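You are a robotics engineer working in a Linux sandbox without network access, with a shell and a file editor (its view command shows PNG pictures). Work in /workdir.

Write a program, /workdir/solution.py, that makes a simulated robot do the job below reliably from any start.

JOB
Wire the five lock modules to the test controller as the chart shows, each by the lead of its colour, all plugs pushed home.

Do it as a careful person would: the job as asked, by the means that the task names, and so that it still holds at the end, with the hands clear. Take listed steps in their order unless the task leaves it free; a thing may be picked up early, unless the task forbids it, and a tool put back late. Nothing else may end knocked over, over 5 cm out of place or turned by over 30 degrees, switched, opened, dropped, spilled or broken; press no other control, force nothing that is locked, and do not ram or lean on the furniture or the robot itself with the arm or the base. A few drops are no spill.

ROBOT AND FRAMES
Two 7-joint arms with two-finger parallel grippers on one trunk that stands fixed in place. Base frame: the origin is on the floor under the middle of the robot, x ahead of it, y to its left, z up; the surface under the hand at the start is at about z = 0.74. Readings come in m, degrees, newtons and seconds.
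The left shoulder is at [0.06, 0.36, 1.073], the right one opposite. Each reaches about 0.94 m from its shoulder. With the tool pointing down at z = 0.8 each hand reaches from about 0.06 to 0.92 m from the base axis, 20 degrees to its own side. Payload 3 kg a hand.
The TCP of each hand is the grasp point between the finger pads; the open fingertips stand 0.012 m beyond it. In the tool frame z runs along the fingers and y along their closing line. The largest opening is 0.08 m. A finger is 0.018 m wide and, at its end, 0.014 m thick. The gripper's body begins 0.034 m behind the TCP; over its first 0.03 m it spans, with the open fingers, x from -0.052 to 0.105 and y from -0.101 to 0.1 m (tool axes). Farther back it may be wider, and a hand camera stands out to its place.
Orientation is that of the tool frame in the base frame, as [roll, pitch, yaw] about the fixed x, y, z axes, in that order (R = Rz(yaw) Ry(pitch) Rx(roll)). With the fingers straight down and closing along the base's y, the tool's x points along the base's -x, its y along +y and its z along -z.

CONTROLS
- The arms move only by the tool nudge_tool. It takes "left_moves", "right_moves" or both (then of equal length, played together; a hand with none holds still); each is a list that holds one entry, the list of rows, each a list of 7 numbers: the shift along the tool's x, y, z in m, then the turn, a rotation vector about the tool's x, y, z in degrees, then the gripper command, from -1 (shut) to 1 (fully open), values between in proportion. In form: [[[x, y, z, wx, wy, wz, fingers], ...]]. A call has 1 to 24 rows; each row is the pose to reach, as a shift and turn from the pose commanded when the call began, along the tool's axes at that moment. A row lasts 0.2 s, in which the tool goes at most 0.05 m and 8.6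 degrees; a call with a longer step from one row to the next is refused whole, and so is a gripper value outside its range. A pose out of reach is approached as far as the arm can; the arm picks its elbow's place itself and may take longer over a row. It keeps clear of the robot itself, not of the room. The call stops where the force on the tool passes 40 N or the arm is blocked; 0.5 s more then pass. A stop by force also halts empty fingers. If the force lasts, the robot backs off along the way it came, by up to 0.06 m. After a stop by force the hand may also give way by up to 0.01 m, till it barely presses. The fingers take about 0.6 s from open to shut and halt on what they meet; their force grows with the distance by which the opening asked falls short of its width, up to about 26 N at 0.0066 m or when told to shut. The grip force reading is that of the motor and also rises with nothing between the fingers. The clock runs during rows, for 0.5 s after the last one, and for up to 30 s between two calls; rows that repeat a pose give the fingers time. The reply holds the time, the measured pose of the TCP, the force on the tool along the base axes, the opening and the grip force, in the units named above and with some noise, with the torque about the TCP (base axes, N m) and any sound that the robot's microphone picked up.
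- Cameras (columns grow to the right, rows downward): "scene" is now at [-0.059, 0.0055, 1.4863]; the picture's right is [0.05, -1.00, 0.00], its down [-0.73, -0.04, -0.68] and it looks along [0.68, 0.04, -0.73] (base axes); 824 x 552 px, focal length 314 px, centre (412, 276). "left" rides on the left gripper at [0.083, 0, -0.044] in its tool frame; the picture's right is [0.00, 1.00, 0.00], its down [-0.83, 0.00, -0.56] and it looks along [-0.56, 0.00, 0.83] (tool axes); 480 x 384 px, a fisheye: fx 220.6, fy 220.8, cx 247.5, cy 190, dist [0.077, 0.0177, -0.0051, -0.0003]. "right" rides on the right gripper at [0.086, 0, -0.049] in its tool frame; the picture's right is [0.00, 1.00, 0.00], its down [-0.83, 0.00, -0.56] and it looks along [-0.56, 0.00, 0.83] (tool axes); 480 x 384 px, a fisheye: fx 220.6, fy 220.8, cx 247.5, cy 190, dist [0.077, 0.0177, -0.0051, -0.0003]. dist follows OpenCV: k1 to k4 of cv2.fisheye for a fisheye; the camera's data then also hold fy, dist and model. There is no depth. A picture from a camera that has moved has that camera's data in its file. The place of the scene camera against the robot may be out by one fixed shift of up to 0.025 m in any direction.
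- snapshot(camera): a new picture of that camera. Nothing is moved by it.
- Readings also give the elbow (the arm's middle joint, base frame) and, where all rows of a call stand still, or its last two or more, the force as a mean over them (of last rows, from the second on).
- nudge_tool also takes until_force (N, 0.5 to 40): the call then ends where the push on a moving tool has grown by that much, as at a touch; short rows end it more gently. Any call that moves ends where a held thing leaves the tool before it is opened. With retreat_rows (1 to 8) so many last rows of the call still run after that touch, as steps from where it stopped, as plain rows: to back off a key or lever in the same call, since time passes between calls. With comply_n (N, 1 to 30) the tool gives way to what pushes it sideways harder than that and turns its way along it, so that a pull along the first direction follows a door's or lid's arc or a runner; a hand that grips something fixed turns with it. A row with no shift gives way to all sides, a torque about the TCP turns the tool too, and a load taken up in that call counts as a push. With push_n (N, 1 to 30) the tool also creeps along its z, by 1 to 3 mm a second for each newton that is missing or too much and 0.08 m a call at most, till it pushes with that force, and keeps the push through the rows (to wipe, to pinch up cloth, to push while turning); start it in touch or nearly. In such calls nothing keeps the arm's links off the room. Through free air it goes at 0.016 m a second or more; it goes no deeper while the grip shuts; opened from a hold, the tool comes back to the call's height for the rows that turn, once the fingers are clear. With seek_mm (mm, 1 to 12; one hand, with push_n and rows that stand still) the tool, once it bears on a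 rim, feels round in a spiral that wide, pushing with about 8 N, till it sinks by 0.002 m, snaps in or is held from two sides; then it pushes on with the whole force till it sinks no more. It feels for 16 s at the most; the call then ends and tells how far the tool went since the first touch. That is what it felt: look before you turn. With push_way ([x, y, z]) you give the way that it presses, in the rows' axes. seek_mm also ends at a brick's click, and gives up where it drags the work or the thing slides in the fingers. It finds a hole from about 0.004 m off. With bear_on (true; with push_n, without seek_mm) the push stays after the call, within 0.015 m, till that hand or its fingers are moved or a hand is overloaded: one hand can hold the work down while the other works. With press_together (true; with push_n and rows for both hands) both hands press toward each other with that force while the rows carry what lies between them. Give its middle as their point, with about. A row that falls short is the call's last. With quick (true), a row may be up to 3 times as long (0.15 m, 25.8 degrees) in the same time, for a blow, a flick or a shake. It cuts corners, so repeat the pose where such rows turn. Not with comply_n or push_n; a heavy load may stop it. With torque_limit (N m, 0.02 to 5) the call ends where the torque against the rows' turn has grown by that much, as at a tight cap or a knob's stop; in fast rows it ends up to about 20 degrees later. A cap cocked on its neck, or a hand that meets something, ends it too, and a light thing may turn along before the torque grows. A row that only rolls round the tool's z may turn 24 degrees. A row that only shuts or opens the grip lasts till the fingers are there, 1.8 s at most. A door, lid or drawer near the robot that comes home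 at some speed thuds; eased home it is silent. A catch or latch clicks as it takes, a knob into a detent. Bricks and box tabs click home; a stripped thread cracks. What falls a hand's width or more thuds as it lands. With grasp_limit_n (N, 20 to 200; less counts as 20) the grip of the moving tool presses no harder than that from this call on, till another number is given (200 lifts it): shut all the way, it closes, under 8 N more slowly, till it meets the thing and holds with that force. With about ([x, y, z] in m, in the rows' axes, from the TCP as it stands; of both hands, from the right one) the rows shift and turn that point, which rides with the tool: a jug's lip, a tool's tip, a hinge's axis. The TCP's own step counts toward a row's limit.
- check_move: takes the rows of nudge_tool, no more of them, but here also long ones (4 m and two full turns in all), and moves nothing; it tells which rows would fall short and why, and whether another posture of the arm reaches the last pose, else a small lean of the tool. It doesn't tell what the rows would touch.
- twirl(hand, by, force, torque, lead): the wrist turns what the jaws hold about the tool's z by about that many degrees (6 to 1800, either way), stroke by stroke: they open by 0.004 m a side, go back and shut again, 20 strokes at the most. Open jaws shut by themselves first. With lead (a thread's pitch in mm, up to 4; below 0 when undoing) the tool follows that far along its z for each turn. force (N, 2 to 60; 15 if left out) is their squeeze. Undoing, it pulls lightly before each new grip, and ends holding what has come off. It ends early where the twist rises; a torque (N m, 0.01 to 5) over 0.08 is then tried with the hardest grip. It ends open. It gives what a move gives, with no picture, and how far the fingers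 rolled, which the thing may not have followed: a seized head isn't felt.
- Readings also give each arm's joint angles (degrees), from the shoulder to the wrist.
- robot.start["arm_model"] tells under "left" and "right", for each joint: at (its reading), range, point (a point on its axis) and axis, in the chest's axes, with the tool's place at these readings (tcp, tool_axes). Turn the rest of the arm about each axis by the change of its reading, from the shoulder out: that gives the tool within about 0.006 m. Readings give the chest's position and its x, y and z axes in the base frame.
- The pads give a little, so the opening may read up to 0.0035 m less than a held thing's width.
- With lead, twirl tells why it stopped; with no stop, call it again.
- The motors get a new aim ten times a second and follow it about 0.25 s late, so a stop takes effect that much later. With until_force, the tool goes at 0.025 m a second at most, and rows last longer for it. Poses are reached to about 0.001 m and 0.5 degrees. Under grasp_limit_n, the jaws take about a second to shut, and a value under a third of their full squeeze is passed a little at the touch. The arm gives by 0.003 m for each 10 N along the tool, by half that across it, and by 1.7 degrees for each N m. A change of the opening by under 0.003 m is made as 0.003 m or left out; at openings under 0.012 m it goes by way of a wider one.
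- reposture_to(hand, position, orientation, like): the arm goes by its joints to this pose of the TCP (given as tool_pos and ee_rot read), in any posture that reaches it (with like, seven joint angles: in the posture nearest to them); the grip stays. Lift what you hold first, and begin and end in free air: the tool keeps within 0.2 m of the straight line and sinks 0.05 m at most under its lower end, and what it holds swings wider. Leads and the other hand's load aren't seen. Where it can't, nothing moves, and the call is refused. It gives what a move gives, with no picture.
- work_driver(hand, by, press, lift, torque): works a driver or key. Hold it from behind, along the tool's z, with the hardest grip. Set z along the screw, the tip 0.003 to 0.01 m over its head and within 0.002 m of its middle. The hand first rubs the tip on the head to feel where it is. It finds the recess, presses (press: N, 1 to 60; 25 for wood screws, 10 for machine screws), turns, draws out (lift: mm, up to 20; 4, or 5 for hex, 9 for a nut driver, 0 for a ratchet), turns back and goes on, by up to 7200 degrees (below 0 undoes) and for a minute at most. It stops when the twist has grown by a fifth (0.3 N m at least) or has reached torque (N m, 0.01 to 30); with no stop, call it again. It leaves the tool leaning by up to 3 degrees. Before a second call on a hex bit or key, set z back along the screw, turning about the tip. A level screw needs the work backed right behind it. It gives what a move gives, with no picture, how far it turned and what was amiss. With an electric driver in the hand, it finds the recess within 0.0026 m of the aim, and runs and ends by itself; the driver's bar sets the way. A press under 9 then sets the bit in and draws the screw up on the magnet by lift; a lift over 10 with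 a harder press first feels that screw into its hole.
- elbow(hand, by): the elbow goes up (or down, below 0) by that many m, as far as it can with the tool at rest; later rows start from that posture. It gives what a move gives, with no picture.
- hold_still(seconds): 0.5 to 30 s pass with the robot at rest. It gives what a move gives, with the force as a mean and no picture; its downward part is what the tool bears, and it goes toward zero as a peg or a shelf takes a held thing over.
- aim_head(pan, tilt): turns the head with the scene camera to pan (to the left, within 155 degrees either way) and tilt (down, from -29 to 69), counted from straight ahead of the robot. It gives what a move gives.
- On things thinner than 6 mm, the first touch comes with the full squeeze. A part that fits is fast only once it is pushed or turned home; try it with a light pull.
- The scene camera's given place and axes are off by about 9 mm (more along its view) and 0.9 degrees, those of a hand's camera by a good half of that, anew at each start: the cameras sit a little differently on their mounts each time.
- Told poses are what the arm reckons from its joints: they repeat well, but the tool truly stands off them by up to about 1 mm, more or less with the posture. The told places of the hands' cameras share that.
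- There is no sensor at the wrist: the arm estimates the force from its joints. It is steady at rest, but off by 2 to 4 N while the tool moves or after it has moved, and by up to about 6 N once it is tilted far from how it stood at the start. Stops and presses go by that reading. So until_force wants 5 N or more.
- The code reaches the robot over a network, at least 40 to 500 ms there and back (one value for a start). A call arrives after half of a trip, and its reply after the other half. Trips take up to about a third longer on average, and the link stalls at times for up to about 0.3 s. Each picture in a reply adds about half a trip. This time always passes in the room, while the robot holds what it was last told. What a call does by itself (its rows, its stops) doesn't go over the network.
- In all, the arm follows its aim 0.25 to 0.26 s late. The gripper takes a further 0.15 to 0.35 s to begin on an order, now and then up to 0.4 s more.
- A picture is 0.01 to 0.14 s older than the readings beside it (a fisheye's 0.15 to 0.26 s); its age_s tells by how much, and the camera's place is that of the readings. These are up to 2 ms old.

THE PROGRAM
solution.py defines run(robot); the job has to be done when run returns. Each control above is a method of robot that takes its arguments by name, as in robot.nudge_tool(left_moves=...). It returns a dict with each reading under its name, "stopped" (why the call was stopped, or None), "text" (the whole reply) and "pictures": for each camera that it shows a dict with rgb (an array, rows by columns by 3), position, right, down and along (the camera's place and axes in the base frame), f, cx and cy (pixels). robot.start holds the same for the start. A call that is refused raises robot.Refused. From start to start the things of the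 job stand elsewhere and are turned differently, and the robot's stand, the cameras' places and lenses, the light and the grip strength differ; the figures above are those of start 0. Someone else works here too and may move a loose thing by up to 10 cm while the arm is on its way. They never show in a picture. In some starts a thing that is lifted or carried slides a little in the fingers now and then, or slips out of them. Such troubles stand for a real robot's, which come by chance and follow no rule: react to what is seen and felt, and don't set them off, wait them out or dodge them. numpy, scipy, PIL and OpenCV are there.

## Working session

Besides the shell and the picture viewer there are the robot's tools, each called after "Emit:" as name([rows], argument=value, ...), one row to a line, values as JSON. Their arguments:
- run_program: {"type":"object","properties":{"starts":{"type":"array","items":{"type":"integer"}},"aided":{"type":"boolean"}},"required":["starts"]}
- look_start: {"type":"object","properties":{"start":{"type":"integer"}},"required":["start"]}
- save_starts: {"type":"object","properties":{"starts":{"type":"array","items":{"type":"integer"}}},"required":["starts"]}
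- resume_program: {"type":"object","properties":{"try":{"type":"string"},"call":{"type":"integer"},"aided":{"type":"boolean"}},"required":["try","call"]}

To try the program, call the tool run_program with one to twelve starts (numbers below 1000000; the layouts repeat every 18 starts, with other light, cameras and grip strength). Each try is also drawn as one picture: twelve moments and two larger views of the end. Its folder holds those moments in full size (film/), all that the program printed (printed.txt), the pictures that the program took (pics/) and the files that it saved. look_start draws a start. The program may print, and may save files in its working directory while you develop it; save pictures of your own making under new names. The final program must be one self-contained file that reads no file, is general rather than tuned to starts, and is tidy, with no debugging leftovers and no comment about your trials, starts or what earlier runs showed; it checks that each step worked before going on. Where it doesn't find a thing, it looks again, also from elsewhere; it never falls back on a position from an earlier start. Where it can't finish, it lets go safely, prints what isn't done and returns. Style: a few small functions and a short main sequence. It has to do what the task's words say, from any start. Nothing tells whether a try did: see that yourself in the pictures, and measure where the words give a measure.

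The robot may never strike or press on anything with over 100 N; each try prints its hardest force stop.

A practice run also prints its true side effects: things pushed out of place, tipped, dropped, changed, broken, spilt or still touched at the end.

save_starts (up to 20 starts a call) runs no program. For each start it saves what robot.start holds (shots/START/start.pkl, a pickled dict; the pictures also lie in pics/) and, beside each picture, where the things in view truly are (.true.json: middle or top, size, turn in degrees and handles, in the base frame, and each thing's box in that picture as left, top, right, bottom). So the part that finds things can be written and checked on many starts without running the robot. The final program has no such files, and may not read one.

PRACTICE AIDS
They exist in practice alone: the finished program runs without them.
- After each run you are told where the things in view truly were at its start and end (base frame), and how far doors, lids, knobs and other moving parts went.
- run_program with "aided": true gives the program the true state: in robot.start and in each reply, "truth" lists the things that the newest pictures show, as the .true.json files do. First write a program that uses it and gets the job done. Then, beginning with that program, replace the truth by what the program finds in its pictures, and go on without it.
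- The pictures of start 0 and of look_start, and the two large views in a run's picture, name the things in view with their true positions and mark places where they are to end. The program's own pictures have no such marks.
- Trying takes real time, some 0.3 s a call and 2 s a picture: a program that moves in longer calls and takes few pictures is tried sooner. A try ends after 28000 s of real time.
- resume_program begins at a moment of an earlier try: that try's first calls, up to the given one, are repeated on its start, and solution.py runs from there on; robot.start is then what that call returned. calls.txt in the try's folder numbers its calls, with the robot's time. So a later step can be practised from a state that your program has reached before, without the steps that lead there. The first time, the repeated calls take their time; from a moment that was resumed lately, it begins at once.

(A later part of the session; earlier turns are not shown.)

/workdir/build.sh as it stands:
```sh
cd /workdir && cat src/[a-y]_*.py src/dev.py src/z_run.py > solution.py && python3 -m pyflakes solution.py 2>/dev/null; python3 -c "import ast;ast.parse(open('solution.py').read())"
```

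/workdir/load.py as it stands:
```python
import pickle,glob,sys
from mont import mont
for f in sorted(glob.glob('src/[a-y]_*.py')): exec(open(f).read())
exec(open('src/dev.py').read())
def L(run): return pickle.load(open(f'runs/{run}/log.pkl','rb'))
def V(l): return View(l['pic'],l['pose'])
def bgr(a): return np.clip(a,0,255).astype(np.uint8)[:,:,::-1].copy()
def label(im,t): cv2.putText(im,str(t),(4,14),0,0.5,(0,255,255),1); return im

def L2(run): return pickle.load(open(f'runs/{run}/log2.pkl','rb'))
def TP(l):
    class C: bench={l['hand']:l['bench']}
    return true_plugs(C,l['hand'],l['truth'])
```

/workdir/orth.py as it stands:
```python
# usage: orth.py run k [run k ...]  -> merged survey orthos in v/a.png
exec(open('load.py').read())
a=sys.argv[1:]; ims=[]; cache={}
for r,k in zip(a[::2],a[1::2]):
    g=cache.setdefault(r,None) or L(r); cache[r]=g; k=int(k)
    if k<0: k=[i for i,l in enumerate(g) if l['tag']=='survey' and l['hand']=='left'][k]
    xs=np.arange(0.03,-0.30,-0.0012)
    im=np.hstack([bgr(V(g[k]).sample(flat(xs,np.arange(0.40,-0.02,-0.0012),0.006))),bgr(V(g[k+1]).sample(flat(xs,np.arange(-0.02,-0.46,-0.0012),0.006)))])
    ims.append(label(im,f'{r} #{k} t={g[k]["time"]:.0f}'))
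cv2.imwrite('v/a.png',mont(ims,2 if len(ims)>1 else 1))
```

Emit:
resume_program(try="017_start21", call=234, aided=true)

```text
start 21: the program ran to its end; ended at 620 s after 129 calls; force stops 0; side effects: none; picture: runs/019_start21/film.png
truly, at the start (base frame, m): white lead middle [0.462, -0.034, 0.743]; white plug middle [0.473, 0.226, 0.746], turned -3.0 degrees; white plug middle [0.445, -0.293, 0.746], turned 178.0 degrees; red lead middle [0.421, 0.08, 0.742]; red plug middle [0.463, 0.334, 0.746], turned -1.0 degrees; red plug middle [0.375, -0.174, 0.746], turned 170.0 degrees; blue lead middle [0.535, 0.007, 0.742]; blue plug middle [0.548, 0.268, 0.746], turned -3.0 degrees; blue plug middle [0.519, -0.253, 0.746], turned 177.0 degrees; green lead middle [0.419, -0.02, 0.743]; green plug middle [0.433, 0.242, 0.746], turned -3.0 degrees; green plug middle [0.402, -0.282, 0.746], turned -179.0 degrees; yellow lead middle [0.449, 0.042, 0.743]; yellow plug middle [0.507, 0.294, 0.746], turned -10.0 degrees; yellow plug middle [0.436, -0.214, 0.746], turned -170.0 degrees; wiring chart middle [0.82, -0.045, 0.923], turned -85.0 degrees
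truly, at the end (base frame, m): white lead middle [0.489, 0.175, 0.758]; white plug middle [0.58, 0.13, 0.776], turned -89.0 degrees; red lead middle [0.456, 0.05, 0.753]; red plug middle [0.581, 0.172, 0.776], turned -90.0 degrees; red plug middle [0.581, -0.07, 0.776], turned -90.0 degrees; blue lead middle [0.411, -0.079, 0.751]; blue plug middle [0.431, -0.194, 0.751], turned -126.0 degrees; blue plug middle [0.416, 0.157, 0.748], turned 167.0 degrees; green lead middle [0.463, -0.028, 0.759]; green plug middle [0.583, 0.004, 0.776], turned -90.0 degrees; green plug middle [0.583, -0.153, 0.776], turned -90.0 degrees; yellow lead middle [0.514, -0.044, 0.763]; yellow plug middle [0.581, 0.088, 0.776], turned -90.0 degrees; yellow plug middle [0.581, -0.236, 0.776], turned -91.0 degrees; wiring chart middle [0.82, -0.045, 0.923], turned -85.0 degrees
too many attempts
[619.8] DONE 8 ['J4', 'KEYPAD']
```

```bash
cd /workdir; cut -c1-170 runs/019_start21/log.txt | grep -v "^\[ *[0-9.]*\] down" | head -70; python3 orth.py 019_start21 7 019_start21 -6 019_start21 -4 019_start21 -1
```

```text
[394.8] survey #0 MISSING in 8 min 0.83
[398.1] survey #2 MISSING in 8 min 0.70
[401.8] survey #4 MISSING in 8 min 0.87
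[405.7] pinch KEYPAD right [-0.2565,0.0793,0.0125] -38.42 [-0.2702,0.0885]
[433.6] tugged True 0.0024 [-0.1602,-0.0209,0.0248]
[438.5] survey #7  KEYPAD:-60,-34,52/0.7 J4:-19,-237,-12/0.7!BAD(109.3 -55.0 -31.3 h-34 p-75) in 8 min 0.82
[441.8] survey #9  KEYPAD:-67,-48,37/0.6!BAD(8.1 -3.9 0.7 h141 p1) J4:-168,-267,89/1.2 in 8 min 0.80
[445.4] survey #11  KEYPAD:-70,-51,43/0.9!BAD(11.8 -6.1 0.7 h146 p1) J4:-168,-267,90/1.2 in 8 min 0.86
[449.7] pinch KEYPAD right [-0.122,-0.1088,0.0125] 78.24 [-0.0705,-0.0505]
[461.8] tugged True 0.0028 [-0.2002,-0.1593,0.0251]
[466.6] survey #14  KEYPAD:-163,-73,49/1.2 J4:-171,-267,106/1.3 in 8 min 0.84
[471.6] close #16 J4 1.23 (3.5 0.7 -2.3 h3 p-0)
[471.6] grip J4 right (0, 0) t12 1.201 False [15,5,12,156,9,19,-89]
[477.0] width 0.0109
[478.4] CANNOT right hand would fall short: row 6, 7 (row 6: joint 7 at its end (1 is at the shoulder); short by 0.001 m and 6.0 degrees; another posture of the arm reach
[487.4] lay [-0.1605,-0.4401,0.008] [-89.3,-0.2,-0.3]
[494.2] unwind right [105,-2,-79,122,4,72,25]
[499.0] survey #17  KEYPAD:-162,-73,56/1.2 J4:-136,-402,-33/1.1 in 8 min 0.84
[504.5] close #19 J4 1.29 (1.3 2.9 -1.2 h2 p-0)
[504.5] grip J4 left (0, 0) t12 1.4 False [50,59,16,64,-18,56,35]
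[509.8] width 0.0164
[516.0] lay [-0.1274,-0.4101,0.0081] [-84.1,-0.2,-0.1]
[522.7] survey #20  KEYPAD:-163,-73,57/1.2 J4:-124,-406,-57/1.2 in 8 min 0.83
[526.3] close #22 KEYPAD 1.25 (-2.8 0.5 -0.2 h-7 p-4)
[526.3] close #23 J4 1.20 (2.9 0.1 -2.3 h3 p-0)
[526.3] grip KEYPAD left (0, 0.012) t12 0.5307 True [28,18,14,135,-17,30,114]
[533.0] width 0.0143
[533.0] grip J4 right (0, 0) t12 0.4476 True [11,5,-6,155,-10,18,71]
[538.4] width 0.0109
[547.1] unwind left [49,-20,-47,136,-14,74,12]
[551.7] survey #24  KEYPAD:-166,-75,58/1.1 J4:-121,-403,-51/1.1 in 8 min 0.13
[555.5] close #26 KEYPAD 1.42 (3.4 -0.0 -3.2 h1 p-3)
[555.5] grip KEYPAD left (0, 0.024) t12 0.2448 False [32,18,11,135,-15,29,114]
[562.2] width 0.015
[568.9] lay [-0.1263,0.1395,0.0087] [89.7,0.,-0.1]
[577.4] unwind left [85,-23,-69,129,-17,75,26]
[583.1] survey #27  KEYPAD:-145,137,77/1.3 J4:-148,-225,-34/1.2 in 8 min 0.85
[589.0] close #29 J4 1.32 (0.7 0.7 -0.3 h-2 p-0)
[589.0] grip J4 right (180, 0) t-0 2 False [30,10,0,147,8,25,-123]
[594.3] width 0.0109
[594.3] backout J4
[600.9] lay [-0.1601,-0.3805,0.0087] [-90.,-0.1,0.]
[607.1] survey #30  KEYPAD:-178,69,76/1.3 J4:-160,-282,-11/1.2!BAD(1.4 1.2 -2.3 h25 p-10) in 8 min 0.84
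[611.2] close #32 KEYPAD 1.37 (-0.1 1.7 -0.2 h-180 p-0)
[611.2] close #33 J4 1.23 (2.3 2.5 -2.3 h24 p-10)
[611.2] grip KEYPAD left (0, 0) t12 0.4631 True [17,6,12,153,-14,23,119]
[617.2] width 0.0109
[619.8] DONE 8 ['J4', 'KEYPAD']
```

View /workdir/v/a.png

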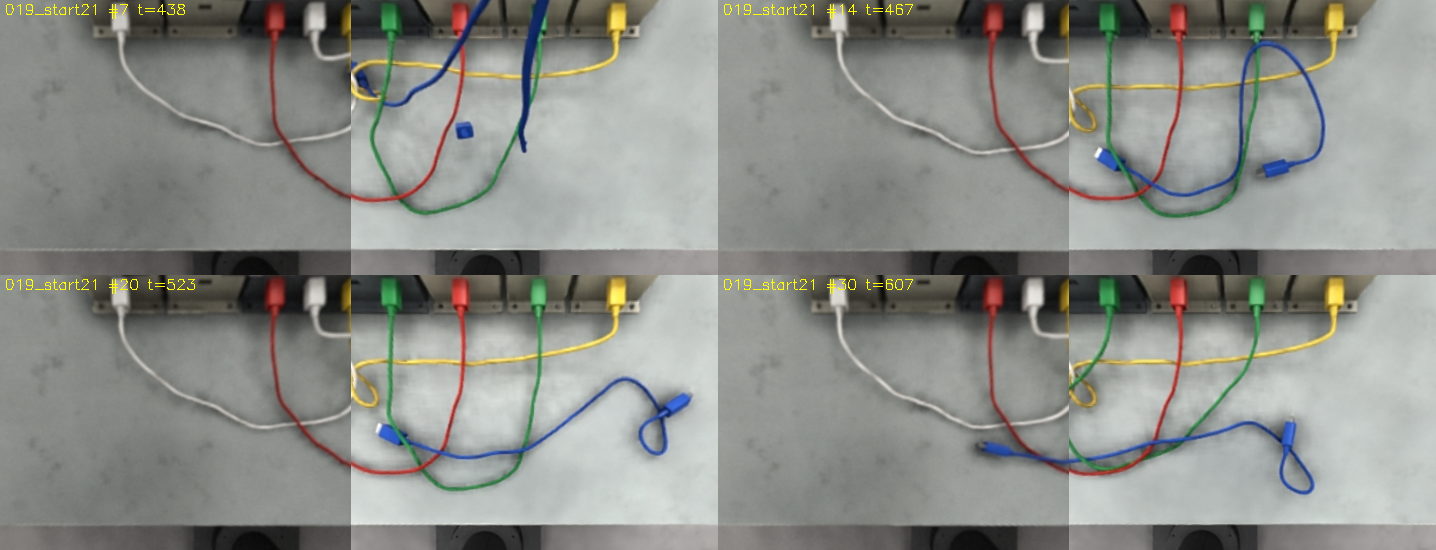

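```bash
cd /workdir && sh build.sh && grep -n "MAX_STEPS" solution.py
```

```text
809:CARRY_Z, MAX_STEPS = 0.07, 70
1040:    for _ in range(MAX_STEPS):
```

Emit:
run_program(starts=[21,19,22,27,32,31,20,28], aided=true)

```text
start 21: the program ran to its end; ended at 381 s after 236 calls; force stops 0; side effects: none; picture: runs/020_start21/film.png
truly, at the start (base frame, m): white lead middle [0.462, -0.034, 0.743]; white plug middle [0.473, 0.226, 0.746], turned -3.0 degrees; white plug middle [0.445, -0.293, 0.746], turned 178.0 degrees; red lead middle [0.421, 0.08, 0.742]; red plug middle [0.463, 0.334, 0.746], turned -1.0 degrees; red plug middle [0.375, -0.174, 0.746], turned 170.0 degrees; blue lead middle [0.535, 0.007, 0.742]; blue plug middle [0.548, 0.268, 0.746], turned -3.0 degrees; blue plug middle [0.519, -0.253, 0.746], turned 177.0 degrees; green lead middle [0.419, -0.02, 0.743]; green plug middle [0.433, 0.242, 0.746], turned -3.0 degrees; green plug middle [0.402, -0.282, 0.746], turned -179.0 degrees; yellow lead middle [0.449, 0.042, 0.743]; yellow plug middle [0.507, 0.294, 0.746], turned -10.0 degrees; yellow plug middle [0.436, -0.214, 0.746], turned -170.0 degrees; wiring chart middle [0.82, -0.045, 0.923], turned -85.0 degrees
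truly, at the end (base frame, m): white lead middle [0.51, 0.164, 0.76]; white plug middle [0.58, 0.336, 0.776], turned -89.0 degrees; white plug middle [0.58, 0.13, 0.776], turned -90.0 degrees; red lead middle [0.454, 0.046, 0.756]; red plug middle [0.581, 0.172, 0.776], turned -90.0 degrees; red plug middle [0.581, -0.07, 0.776], turned -90.0 degrees; blue lead middle [0.482, 0.107, 0.754]; blue plug middle [0.58, 0.246, 0.776], turned -90.0 degrees; blue plug middle [0.58, 0.046, 0.775], turned -90.0 degrees; green lead middle [0.459, -0.035, 0.756]; green plug middle [0.583, 0.004, 0.776], turned -90.0 degrees; green plug middle [0.583, -0.153, 0.776], turned -90.0 degrees; yellow lead middle [0.505, -0.036, 0.756]; yellow plug middle [0.581, 0.088, 0.776], turned -90.0 degrees; yellow plug middle [0.581, -0.236, 0.776], turned -91.0 degrees; wiring chart middle [0.82, -0.045, 0.923], turned -85.0 degrees
[380.5] DONE 10 []

start 19: the program ran to its end; ended at 409 s after 235 calls; force stops 0; side effects: none; picture: runs/020_start19/film.png
truly, at the start (base frame, m): white lead middle [0.455, -0.038, 0.742]; white plug middle [0.451, 0.223, 0.746], turned 1.0 degrees; white plug middle [0.456, -0.298, 0.746], turned -179.0 degrees; red lead middle [0.391, -0.031, 0.742]; red plug middle [0.374, 0.23, 0.746], turned 3.0 degrees; red plug middle [0.405, -0.291, 0.746], turned -176.0 degrees; blue lead middle [0.538, -0.011, 0.742]; blue plug middle [0.534, 0.25, 0.746], turned 0.0 degrees; blue plug middle [0.537, -0.271, 0.746], turned -180.0 degrees; green lead middle [0.434, 0.061, 0.742]; green plug middle [0.439, 0.324, 0.746], turned -4.0 degrees; green plug middle [0.428, -0.202, 0.746], turned 179.0 degrees; yellow lead middle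 [0.501, 0.093, 0.742]; yellow plug middle [0.51, 0.353, 0.746], turned -2.0 degrees; yellow plug middle [0.488, -0.168, 0.746], turned 178.0 degrees; wiring chart middle [0.824, 0.002, 0.923], turned -93.0 degrees
truly, at the end (base frame, m): white lead middle [0.477, 0.182, 0.754]; white plug middle [0.58, 0.336, 0.776], turned -90.0 degrees; white plug middle [0.58, 0.13, 0.776], turned -90.0 degrees; red lead middle [0.454, 0.05, 0.756]; red plug middle [0.581, 0.172, 0.776], turned -90.0 degrees; red plug middle [0.581, -0.07, 0.775], turned -90.0 degrees; blue lead middle [0.479, 0.106, 0.756]; blue plug middle [0.58, 0.246, 0.776], turned -90.0 degrees; blue plug middle [0.58, 0.046, 0.776], turned -90.0 degrees; green lead middle [0.473, -0.018, 0.756]; green plug middle [0.583, 0.004, 0.776], turned -90.0 degrees; green plug middle [0.583, -0.153, 0.776], turned -90.0 degrees; yellow lead middle [0.47, -0.071, 0.753]; yellow plug middle [0.581, 0.088, 0.776], turned -90.0 degrees; yellow plug middle [0.581, -0.236, 0.776], turned -90.0 degrees; wiring chart middle [0.824, 0.002, 0.923], turned -93.0 degrees
[407.8] DONE 10 []

start 22: the program ran to its end; ended at 351 s after 239 calls; force stops 0; side effects: none; picture: runs/020_start22/film.png
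truly, at the start (base frame, m): white lead middle [0.459, -0.063, 0.742]; white plug middle [0.448, 0.198, 0.746], turned 2.0 degrees; white plug middle [0.466, -0.323, 0.746], turned -178.0 degrees; red lead middle [0.398, -0.068, 0.742]; red plug middle [0.384, 0.193, 0.746], turned 3.0 degrees; red plug middle [0.409, -0.328, 0.746], turned -177.0 degrees; blue lead middle [0.555, -0.039, 0.742]; blue plug middle [0.554, 0.221, 0.746], turned 0.0 degrees; blue plug middle [0.553, -0.3, 0.746], turned 180.0 degrees; green lead middle [0.42, 0.154, 0.742]; green plug middle [0.422, 0.417, 0.746], turned -1.0 degrees; green plug middle [0.414, -0.109, 0.746], turned 179.0 degrees; yellow lead middle [0.514, 0.004, 0.742]; yellow plug middle [0.521, 0.264, 0.746], turned -2.0 degrees; yellow plug middle [0.503, -0.257, 0.746], turned 178.0 degrees; wiring chart middle [0.795, -0.048, 0.923], turned -88.0 degrees
truly, at the end (base frame, m): white lead middle [0.464, 0.145, 0.754]; white plug middle [0.58, 0.286, 0.776], turned -90.0 degrees; white plug middle [0.58, 0.08, 0.776], turned -90.0 degrees; red lead middle [0.457, 0.009, 0.754]; red plug middle [0.581, 0.122, 0.776], turned -90.0 degrees; red plug middle [0.581, -0.12, 0.776], turned -90.0 degrees; blue lead middle [0.462, 0.087, 0.76]; blue plug middle [0.58, 0.196, 0.776], turned -90.0 degrees; blue plug middle [0.58, -0.004, 0.775], turned -91.0 degrees; green lead middle [0.469, -0.076, 0.756]; green plug middle [0.583, -0.046, 0.776], turned -90.0 degrees; green plug middle [0.583, -0.203, 0.776], turned -90.0 degrees; yellow lead middle [0.47, -0.12, 0.754]; yellow plug middle [0.581, 0.038, 0.776], turned -90.0 degrees; yellow plug middle [0.581, -0.286, 0.776], turned -90.0 degrees; wiring chart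 middle [0.795, -0.048, 0.923], turned -88.0 degrees
[350.7] DONE 10 []

start 27: the program ran to its end; ended at 599 s after 372 calls; force stops 0; side effects: none; picture: runs/020_start27/film.png
truly, at the start (base frame, m): white lead middle [0.493, -0.227, 0.743]; white plug middle [0.463, 0.03, 0.746], turned 9.0 degrees; white plug middle [0.523, -0.485, 0.746], turned -171.0 degrees; red lead middle [0.43, -0.232, 0.742]; red plug middle [0.387, 0.025, 0.746], turned 9.0 degrees; red plug middle [0.469, -0.49, 0.746], turned -171.0 degrees; blue lead middle [0.546, -0.126, 0.742]; blue plug middle [0.546, 0.134, 0.746], turned 0.0 degrees; blue plug middle [0.542, -0.387, 0.746], turned 180.0 degrees; green lead middle [0.452, -0.012, 0.742]; green plug middle [0.464, 0.251, 0.746], turned -2.0 degrees; green plug middle [0.453, -0.274, 0.746], turned -173.0 degrees; yellow lead middle [0.461, -0.079, 0.744]; yellow plug middle [0.43, 0.163, 0.746], turned 31.0 degrees; yellow plug middle [0.481, -0.332, 0.746], turned -163.0 degrees; wiring chart middle [0.808, -0.115, 0.923], turned -86.0 degrees
truly, at the end (base frame, m): white lead middle [0.51, 0.011, 0.759]; white plug middle [0.58, 0.185, 0.776], turned -88.0 degrees; white plug middle [0.58, -0.02, 0.776], turned -89.0 degrees; red lead middle [0.454, -0.099, 0.755]; red plug middle [0.581, 0.022, 0.776], turned -90.0 degrees; red plug middle [0.581, -0.22, 0.776], turned -90.0 degrees; blue lead middle [0.479, -0.039, 0.754]; blue plug middle [0.58, 0.095, 0.776], turned -89.0 degrees; blue plug middle [0.58, -0.104, 0.775], turned -90.0 degrees; green lead middle [0.505, -0.154, 0.757]; green plug middle [0.583, -0.146, 0.776], turned -91.0 degrees; green plug middle [0.583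, -0.303, 0.776], turned -90.0 degrees; yellow lead middle [0.51, -0.182, 0.758]; yellow plug middle [0.581, -0.062, 0.776], turned -90.0 degrees; yellow plug middle [0.581, -0.386, 0.776], turned -91.0 degrees; wiring chart middle [0.808, -0.115, 0.923], turned -86.0 degrees
[597.8] DONE 10 []

start 32: the program ran to its end; ended at 400 s after 240 calls; force stops 0; side effects: none; picture: runs/020_start32/film.png
truly, at the start (base frame, m): white lead middle [0.484, -0.146, 0.743]; white plug middle [0.464, 0.112, 0.746], turned 5.0 degrees; white plug middle [0.496, -0.403, 0.746], turned -180.0 degrees; red lead middle [0.435, -0.159, 0.745]; red plug middle [0.451, 0.09, 0.746], turned 16.0 degrees; red plug middle [0.4, -0.414, 0.746], turned 180.0 degrees; blue lead middle [0.528, -0.105, 0.742]; blue plug middle [0.52, 0.156, 0.746], turned 2.0 degrees; blue plug middle [0.533, -0.365, 0.746], turned -178.0 degrees; green lead middle [0.403, 0.022, 0.742]; green plug middle [0.375, 0.282, 0.746], turned 6.0 degrees; green plug middle [0.429, -0.237, 0.746], turned -179.0 degrees; yellow lead middle [0.477, 0.012, 0.744]; yellow plug middle [0.474, 0.273, 0.746], turned 0.0 degrees; yellow plug middle [0.456, -0.246, 0.746], turned 168.0 degrees; wiring chart middle [0.855, 0.021, 0.923], turned -98.0 degrees
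truly, at the end (base frame, m): white lead middle [0.468, 0.084, 0.756]; white plug middle [0.58, 0.235, 0.776], turned -88.0 degrees; white plug middle [0.58, 0.03, 0.776], turned -90.0 degrees; red lead middle [0.457, -0.051, 0.757]; red plug middle [0.581, 0.072, 0.776], turned -90.0 degrees; red plug middle [0.581, -0.17, 0.776], turned -90.0 degrees; blue lead middle [0.457, 0.023, 0.753]; blue plug middle [0.58, 0.146, 0.776], turned -90.0 degrees; blue plug middle [0.58, -0.055, 0.775], turned -88.0 degrees; green lead middle [0.454, -0.14, 0.756]; green plug middle [0.583, -0.096, 0.776], turned -90.0 degrees; green plug middle [0.583, -0.253, 0.776], turned -90.0 degrees; yellow lead middle [0.469, -0.176, 0.757]; yellow plug middle [0.581, -0.012, 0.776], turned -90.0 degrees; yellow plug middle [0.581, -0.336, 0.776], turned -90.0 degrees; wiring chart middle [0.855, 0.021, 0.923], turned -98.0 degrees
[398.3] DONE 10 []

start 31: the program ran to its end; ended at 385 s after 244 calls; force stops 0; side effects: none; picture: runs/020_start31/film.png
truly, at the start (base frame, m): white lead middle [0.525, 0.06, 0.742]; white plug middle [0.524, 0.32, 0.746], turned 0.0 degrees; white plug middle [0.522, -0.201, 0.746], turned 180.0 degrees; red lead middle [0.467, -0.008, 0.742]; red plug middle [0.454, 0.253, 0.746], turned 3.0 degrees; red plug middle [0.478, -0.268, 0.746], turned -177.0 degrees; blue lead middle [0.59, 0.06, 0.743]; blue plug middle [0.558, 0.316, 0.746], turned 16.0 degrees; blue plug middle [0.601, -0.2, 0.746], turned -176.0 degrees; green lead middle [0.484, 0.202, 0.743]; green plug middle [0.475, 0.464, 0.746], turned 0.0 degrees; green plug middle [0.546, -0.048, 0.75], turned -149.0 degrees; yellow lead middle [0.558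, 0.127, 0.742]; yellow plug middle [0.573, 0.388, 0.746], turned -4.0 degrees; yellow plug middle [0.539, -0.133, 0.746], turned 176.0 degrees
truly, at the end (base frame, m): white lead middle [0.54, 0.223, 0.757]; white plug middle [0.63, 0.386, 0.776], turned -89.0 degrees; white plug middle [0.63, 0.18, 0.776], turned -89.0 degrees; red lead middle [0.504, 0.098, 0.755]; red plug middle [0.631, 0.222, 0.776], turned -90.0 degrees; red plug middle [0.631, -0.02, 0.776], turned -90.0 degrees; blue lead middle [0.534, 0.153, 0.755]; blue plug middle [0.63, 0.296, 0.776], turned -89.0 degrees; blue plug middle [0.63, 0.096, 0.776], turned -90.0 degrees; green lead middle [0.548, 0.041, 0.758]; green plug middle [0.633, 0.054, 0.776], turned -90.0 degrees; green plug middle [0.633, -0.103, 0.776], turned -90.0 degrees; yellow lead middle [0.54, 0.0, 0.752]; yellow plug middle [0.631, 0.138, 0.776], turned -90.0 degrees; yellow plug middle [0.631, -0.186, 0.776], turned -90.0 degrees; wiring chart middle [0.868, 0.104, 0.923], turned -87.0 degrees
[383.5] DONE 10 []

start 20: the program ran to its end; ended at 339 s after 216 calls; force stops 0; side effects: none; picture: runs/020_start20/film.png
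truly, at the start (base frame, m): white lead middle [0.562, -0.204, 0.742]; white plug middle [0.548, 0.056, 0.746], turned 3.0 degrees; white plug middle [0.574, -0.465, 0.746], turned -177.0 degrees; red lead middle [0.472, -0.04, 0.742]; red plug middle [0.433, 0.213, 0.746], turned 22.0 degrees; red plug middle [0.466, -0.299, 0.746], turned 178.0 degrees; blue lead middle [0.643, -0.092, 0.742]; blue plug middle [0.646, 0.168, 0.746], turned -1.0 degrees; blue plug middle [0.638, -0.352, 0.746], turned 179.0 degrees; green lead middle [0.506, 0.046, 0.742]; green plug middle [0.482, 0.308, 0.746], turned 5.0 degrees; green plug middle [0.527, -0.217, 0.746], turned -175.0 degrees; yellow lead middle [0.575, -0.023, 0.742]; yellow plug middle [0.545, 0.236, 0.746], turned 6.0 degrees; yellow plug middle [0.602, -0.282, 0.746], turned -174.0 degrees
truly, at the end (base frame, m): white lead middle [0.579, 0.029, 0.756]; white plug middle [0.68, 0.186, 0.776], turned -89.0 degrees; white plug middle [0.68, -0.02, 0.776], turned -90.0 degrees; red lead middle [0.553, -0.101, 0.757]; red plug middle [0.681, 0.022, 0.776], turned -90.0 degrees; red plug middle [0.681, -0.22, 0.776], turned -90.0 degrees; blue lead middle [0.564, -0.034, 0.752]; blue plug middle [0.68, 0.096, 0.776], turned -89.0 degrees; blue plug middle [0.68, -0.104, 0.776], turned -90.0 degrees; green lead middle [0.556, -0.193, 0.755]; green plug middle [0.683, -0.146, 0.776], turned -90.0 degrees; green plug middle [0.683, -0.303, 0.776], turned -90.0 degrees; yellow lead middle [0.57, -0.218, 0.754]; yellow plug middle [0.681, -0.062, 0.776], turned -90.0 degrees; yellow plug middle [0.681, -0.386, 0.776], turned -90.0 degrees; wiring chart middle [0.908, -0.211, 0.923], turned -91.0 degrees
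[338.3] DONE 10 []

start 28: the program ran to its end; ended at 330 s after 218 calls; force stops 0; side effects: none; picture: runs/020_start28/film.png
truly, at the start (base frame, m): white lead middle [0.498, -0.036, 0.742]; white plug middle [0.501, 0.224, 0.746], turned -1.0 degrees; white plug middle [0.493, -0.295, 0.746], turned 177.0 degrees; red lead middle [0.419, 0.017, 0.742]; red plug middle [0.433, 0.277, 0.746], turned -3.0 degrees; red plug middle [0.401, -0.243, 0.746], turned 177.0 degrees; blue lead middle [0.562, -0.015, 0.742]; blue plug middle [0.577, 0.245, 0.746], turned -4.0 degrees; blue plug middle [0.544, -0.275, 0.746], turned 176.0 degrees; green lead middle [0.476, 0.064, 0.742]; green plug middle [0.493, 0.327, 0.746], turned -6.0 degrees; green plug middle [0.458, -0.198, 0.746], turned 176.0 degrees; yellow lead middle [0.525, 0.138, 0.744]; yellow plug middle [0.545, 0.397, 0.746], turned -6.0 degrees; yellow plug middle [0.488, -0.118, 0.748], turned 165.0 degrees; wiring chart middle [0.874, -0.028, 0.923], turned -78.0 degrees
truly, at the end (base frame, m): white lead middle [0.505, 0.208, 0.755]; white plug middle [0.63, 0.336, 0.776], turned -90.0 degrees; white plug middle [0.63, 0.13, 0.776], turned -90.0 degrees; red lead middle [0.503, 0.049, 0.758]; red plug middle [0.631, 0.172, 0.776], turned -90.0 degrees; red plug middle [0.631, -0.07, 0.776], turned -90.0 degrees; blue lead middle [0.503, 0.127, 0.753]; blue plug middle [0.63, 0.246, 0.775], turned -91.0 degrees; blue plug middle [0.63, 0.046, 0.776], turned -90.0 degrees; green lead middle [0.498, -0.06, 0.755]; green plug middle [0.633, 0.004, 0.776], turned -90.0 degrees; green plug middle [0.633, -0.153, 0.776], turned -90.0 degrees; yellow lead middle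 [0.519, -0.071, 0.755]; yellow plug middle [0.631, 0.088, 0.776], turned -90.0 degrees; yellow plug middle [0.631, -0.236, 0.776], turned -90.0 degrees; wiring chart middle [0.874, -0.028, 0.923], turned -78.0 degrees
[329.6] DONE 10 []
```

```bash
cd /workdir && cp -r src src_020 && python3 brief.py 020_start21 020_start19 020_start22 020_start27 020_start32 020_start31 020_start20 020_start28 | grep -v -E "^ *[0-9]+ #[0-9]+ [A-Z0-9]+:[lr] w1[45] [A-Z0-9]+:[lr] w1[45] OK OK( unw-.)*$" | cut -c1-240
```

```text
020_start21
 23 #10 KEYPAD:l(-90,0)t12 w27 lay -181,210,6 h90
 45 #13 J4:r(90,0)t-0 w27 bo !40 row 6 : the held thing left the tool;  [] lay -149,-250,26 h-85
 64 #16 J4:l w15 bo lay -149,-250,7 h-85
 88 #19 KEYPAD:l w15 J4:r c1.0 w15 bo OK FAIL 5.2 F[-29. -8. 4.] moreOK
148 #25 J3:l(-90,0)t-0 w27 lay -126,299,8 h87
168 #28 J3(1.5 -2.6 -2.5 h-0 p-9) POWER:r w14 J3:l w15 OK held(1.0 0.6 -2.6 h0 p-8) OK
216 #34 FINGER:l w15 J2:r w15 bo OK OK
264 #40 MOTOR:r [127,42,-82,155,65,44,88] w15 J1:l w15 OK OK unw-r
380 #52 DONE 10 []
020_start19
 unw-r
 31 #10 J4:r(90,0)t12 w27 lay -126,-439,6 h-90
 55 #13 KEYPAD:l(-90,0)t-0 w27 lay -126,79,7 h90
 77 #16 POWER!BAD KEYPAD:l w14 J4:r w15 OK OK
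133 #22 POWER:r(90,0)t-0 w27 lay -149,-230,7 h-90
161 #25 J3:l(-90,0)t-0 w27 lay -126,289,7 h87
184 #28 POWER:r w14 J3:l w15 bo OK OK
345 #46 MOTOR:r w15 J1:l [125,40,-85,160,67,41,71] w15 OK OK unw-l
408 #52 DONE 10 []
020_start22
 unw-l unw-r
 28 #10 J4:r(90,0)t12 touch w27 lay -170,-320,7 h-90 unw-r
 54 #13 KEYPAD:l(-90,0)t12 w27 lay -127,209,7 h85
120 #22 POWER:r(90,0)t-0 w27 lay -148,-310,6 h-90
140 #25 J3:l(-90,0)t-0 w27 lay -126,229,6 h87
249 #40 DOOR:r w15 J5:l w15 bo OK OK
297 #46 MOTOR:r w15 J1:l [123,33,-82,157,57,36,78] w15 OK OK unw-l
351 #52 DONE 10 []
020_start27
 20 #10 J4:r(90,0)t12 w27 lay -149,-329,8 h-89
 41 #13 KEYPAD:l(-90,0)t12 w27 lay -182,280,7 h90
 62 #16 KEYPAD:l w15 J4:r(0,0.012)t12 c1.3 w18 unw-l unw-r
101 #20 unw-l KEYPAD:l [-68,-24,102,156,46,29,85] w15 J4:r c1.8 w18 unw-l
144 #24 J4:r c2.9 w18 unw-r
178 #27 J4:r(180,0)t-0 c3.3 w14 bo lay -159,-259,7 h-87
199 #30 J4:l(0,0.012)t12 w14 lay -181,-299,6 h-89
221 #33 J4:l w15 lay -204,-259,7 h-90
242 #36 KEYPAD:r w15 lay -182,329,6 h88
265 #39 KEYPAD:l w15 J4:r c2.2 w15 OK OK unw-l unw-r
327 #45 FINGER:r(0,-0.012)t12 w15 bo lay -171,160,6 h90
350 #48 J2:r(90,0)t-0 w27 lay -138,-359,9 h-86
368 #51 FINGER:l w15 J2:r w15 bo OK OK
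416 #57 DOOR:r w14 J5:l w15 bo OK OK
463 #63 J3(1.5 -0.3 -2.1 h-2 p-8) J3:l(180,0)t-0 w17 bo lay -126,229,7 h89
484 #66 POWER:r(90,0)t-0 w27 lay -138,-309,7 h-89
598 #81 DONE 10 []
020_start32
 unw-r
 29 #10 J4:r(90,0)t-0 w27 lay -148,-349,8 h-90
 50 #13 KEYPAD:l(-90,0)t-0 w27 lay -160,189,7 h90
125 #22 J2:r(180,0)t-0 w14 lay -127,-399,7 h-89
148 #25 FINGER:l(0,0.024)t12 c1.8 w14 J2:r w15 bo OK OK
199 #31 POWER:r(0,0.024)t12 c1.1 w14 J3:l w15 OK OK
251 #37 J1:l(180,0)t-0 w14 lay -126,160,6 h83
338 #46 DOOR:r(0,-0.012)t12 w14 J5:l w15 bo OK OK unw-l unw-r
398 #52 DONE 10 []
020_start31
 20 #10 J4:r(90,0)t12 w27 lay -170,-348,9 h-90
 41 #13 KEYPAD:l(-90,0)t-0 w27 bo lay -204,169,7 h90
 63 #16 KEYPAD:l w15 J4:r w14 bo OK feel OK
125 #22 POWER:r(180,0)t12 w14 lay -137,-279,7 h-90
147 #25 J3:l(-90,0)t-0 w27 lay -127,250,7 h89
264 #40 DOOR:r(90,0)t-0 w27 lay -126,-269,7 h-85
286 #43 DOOR:r(0,0.024)t12 w15 J5:l w15 OK OK
384 #55 DONE 10 []
020_start20
 21 #10 J4:r(90,0)t12 w27 lay -159,-280,8 h-90
 43 #13 KEYPAD:l(-90,0)t12 touch w27 lay -181,240,6 h90
112 #22 POWER:r(90,0)t-0 w27 lay -170,-220,8 h-89
133 #25 POWER(1.3 0.2 -1.3 h0 p-9) POWER:r w15 J3:l w15 held(2.8 0.2 -0.6 h1 p-9) OK OK
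183 #31 FINGER:l(0,-0.012)t12 w15 J2:r w15 bo OK OK
232 #37 DOOR:r(0,-0.024)t12 w14 J5:l w15 bo FAIL 6.8 F[-29. -2. 7.] moreOK OK
338 #49 DONE 10 []
020_start28
 22 #10 J4:r(90,0)t-0 w27 lay -126,-440,6 h-89
 42 #13 KEYPAD:l(-90,0)t-0 w27 lay -192,139,7 h90
 63 #16 KEYPAD:l w14 J4:r(0,-0.024)t12 c1.5 w14 OK OK
116 #22 J3:l(-90,0)t-0 w27 lay -126,309,6 h86
182 #31 FINGER:l(0,0.024)t12 w14 J2:r w14 OK OK
278 #43 MOTOR:r [114,28,-82,158,53,31,77] w15 J1:l w15 OK OK unw-r
330 #49 DONE 10 []
```

```bash
cd /workdir && python3 orth.py 020_start27 13 020_start27 16 020_start27 30 020_start27 33 020_start27 36 020_start27 39; grep "survey #\(16\|30\|33\|36\|39\) \|width 0.01[78]" runs/020_start27/log.txt | sed 's/FINGER.*KEYPAD/KEYPAD/; s/J5:.*DOOR/DOOR/' | cut -c1-150
```

```text
[ 61.6] survey #16  KEYPAD:-183,281,93/1.3 J4:-129,-237,-81/1.2 DOOR:-145,-205,-78/1.2 J3:-163,227,121/1.5 POWER:-108,-268,-75/1.4 in 0 min 0.00
[ 82.8] width 0.0182
[130.6] width 0.0182
[164.3] width 0.0182
[199.3] survey #30  KEYPAD:-181,261,92/1.4 J4:-159,-261,-88/1.3 DOOR:-148,-205,-89/1.2 J3:-163,227,121/1.5 POWER:-100,-271,-78/1.4 in 0 min 0.00
[220.7] survey #33  KEYPAD:-193,222,91/1.4 J4:-181,-298,-90/1.3 DOOR:-148,-205,-88/1.2 J3:-168,198,155/1.5 POWER:-100,-273,-77/1.4 in 0 min 0.00
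[242.4] survey #36  KEYPAD:-196,249,109/1.4 J4:-202,-261,-92/1.3 DOOR:-148,-205,-87/1.2 J3:-168,213,137/1.4 POWER:-100,-273,-77/1.4 in 0 min 0.00
[264.9] survey #39  KEYPAD:-181,332,88/1.3 J4:-198,-190,-92/1.4 DOOR:-148,-205,-88/1.2 J3:-166,213,136/1.3 POWER:-100,-273,-77/1.4 in 0 min 0.00
```

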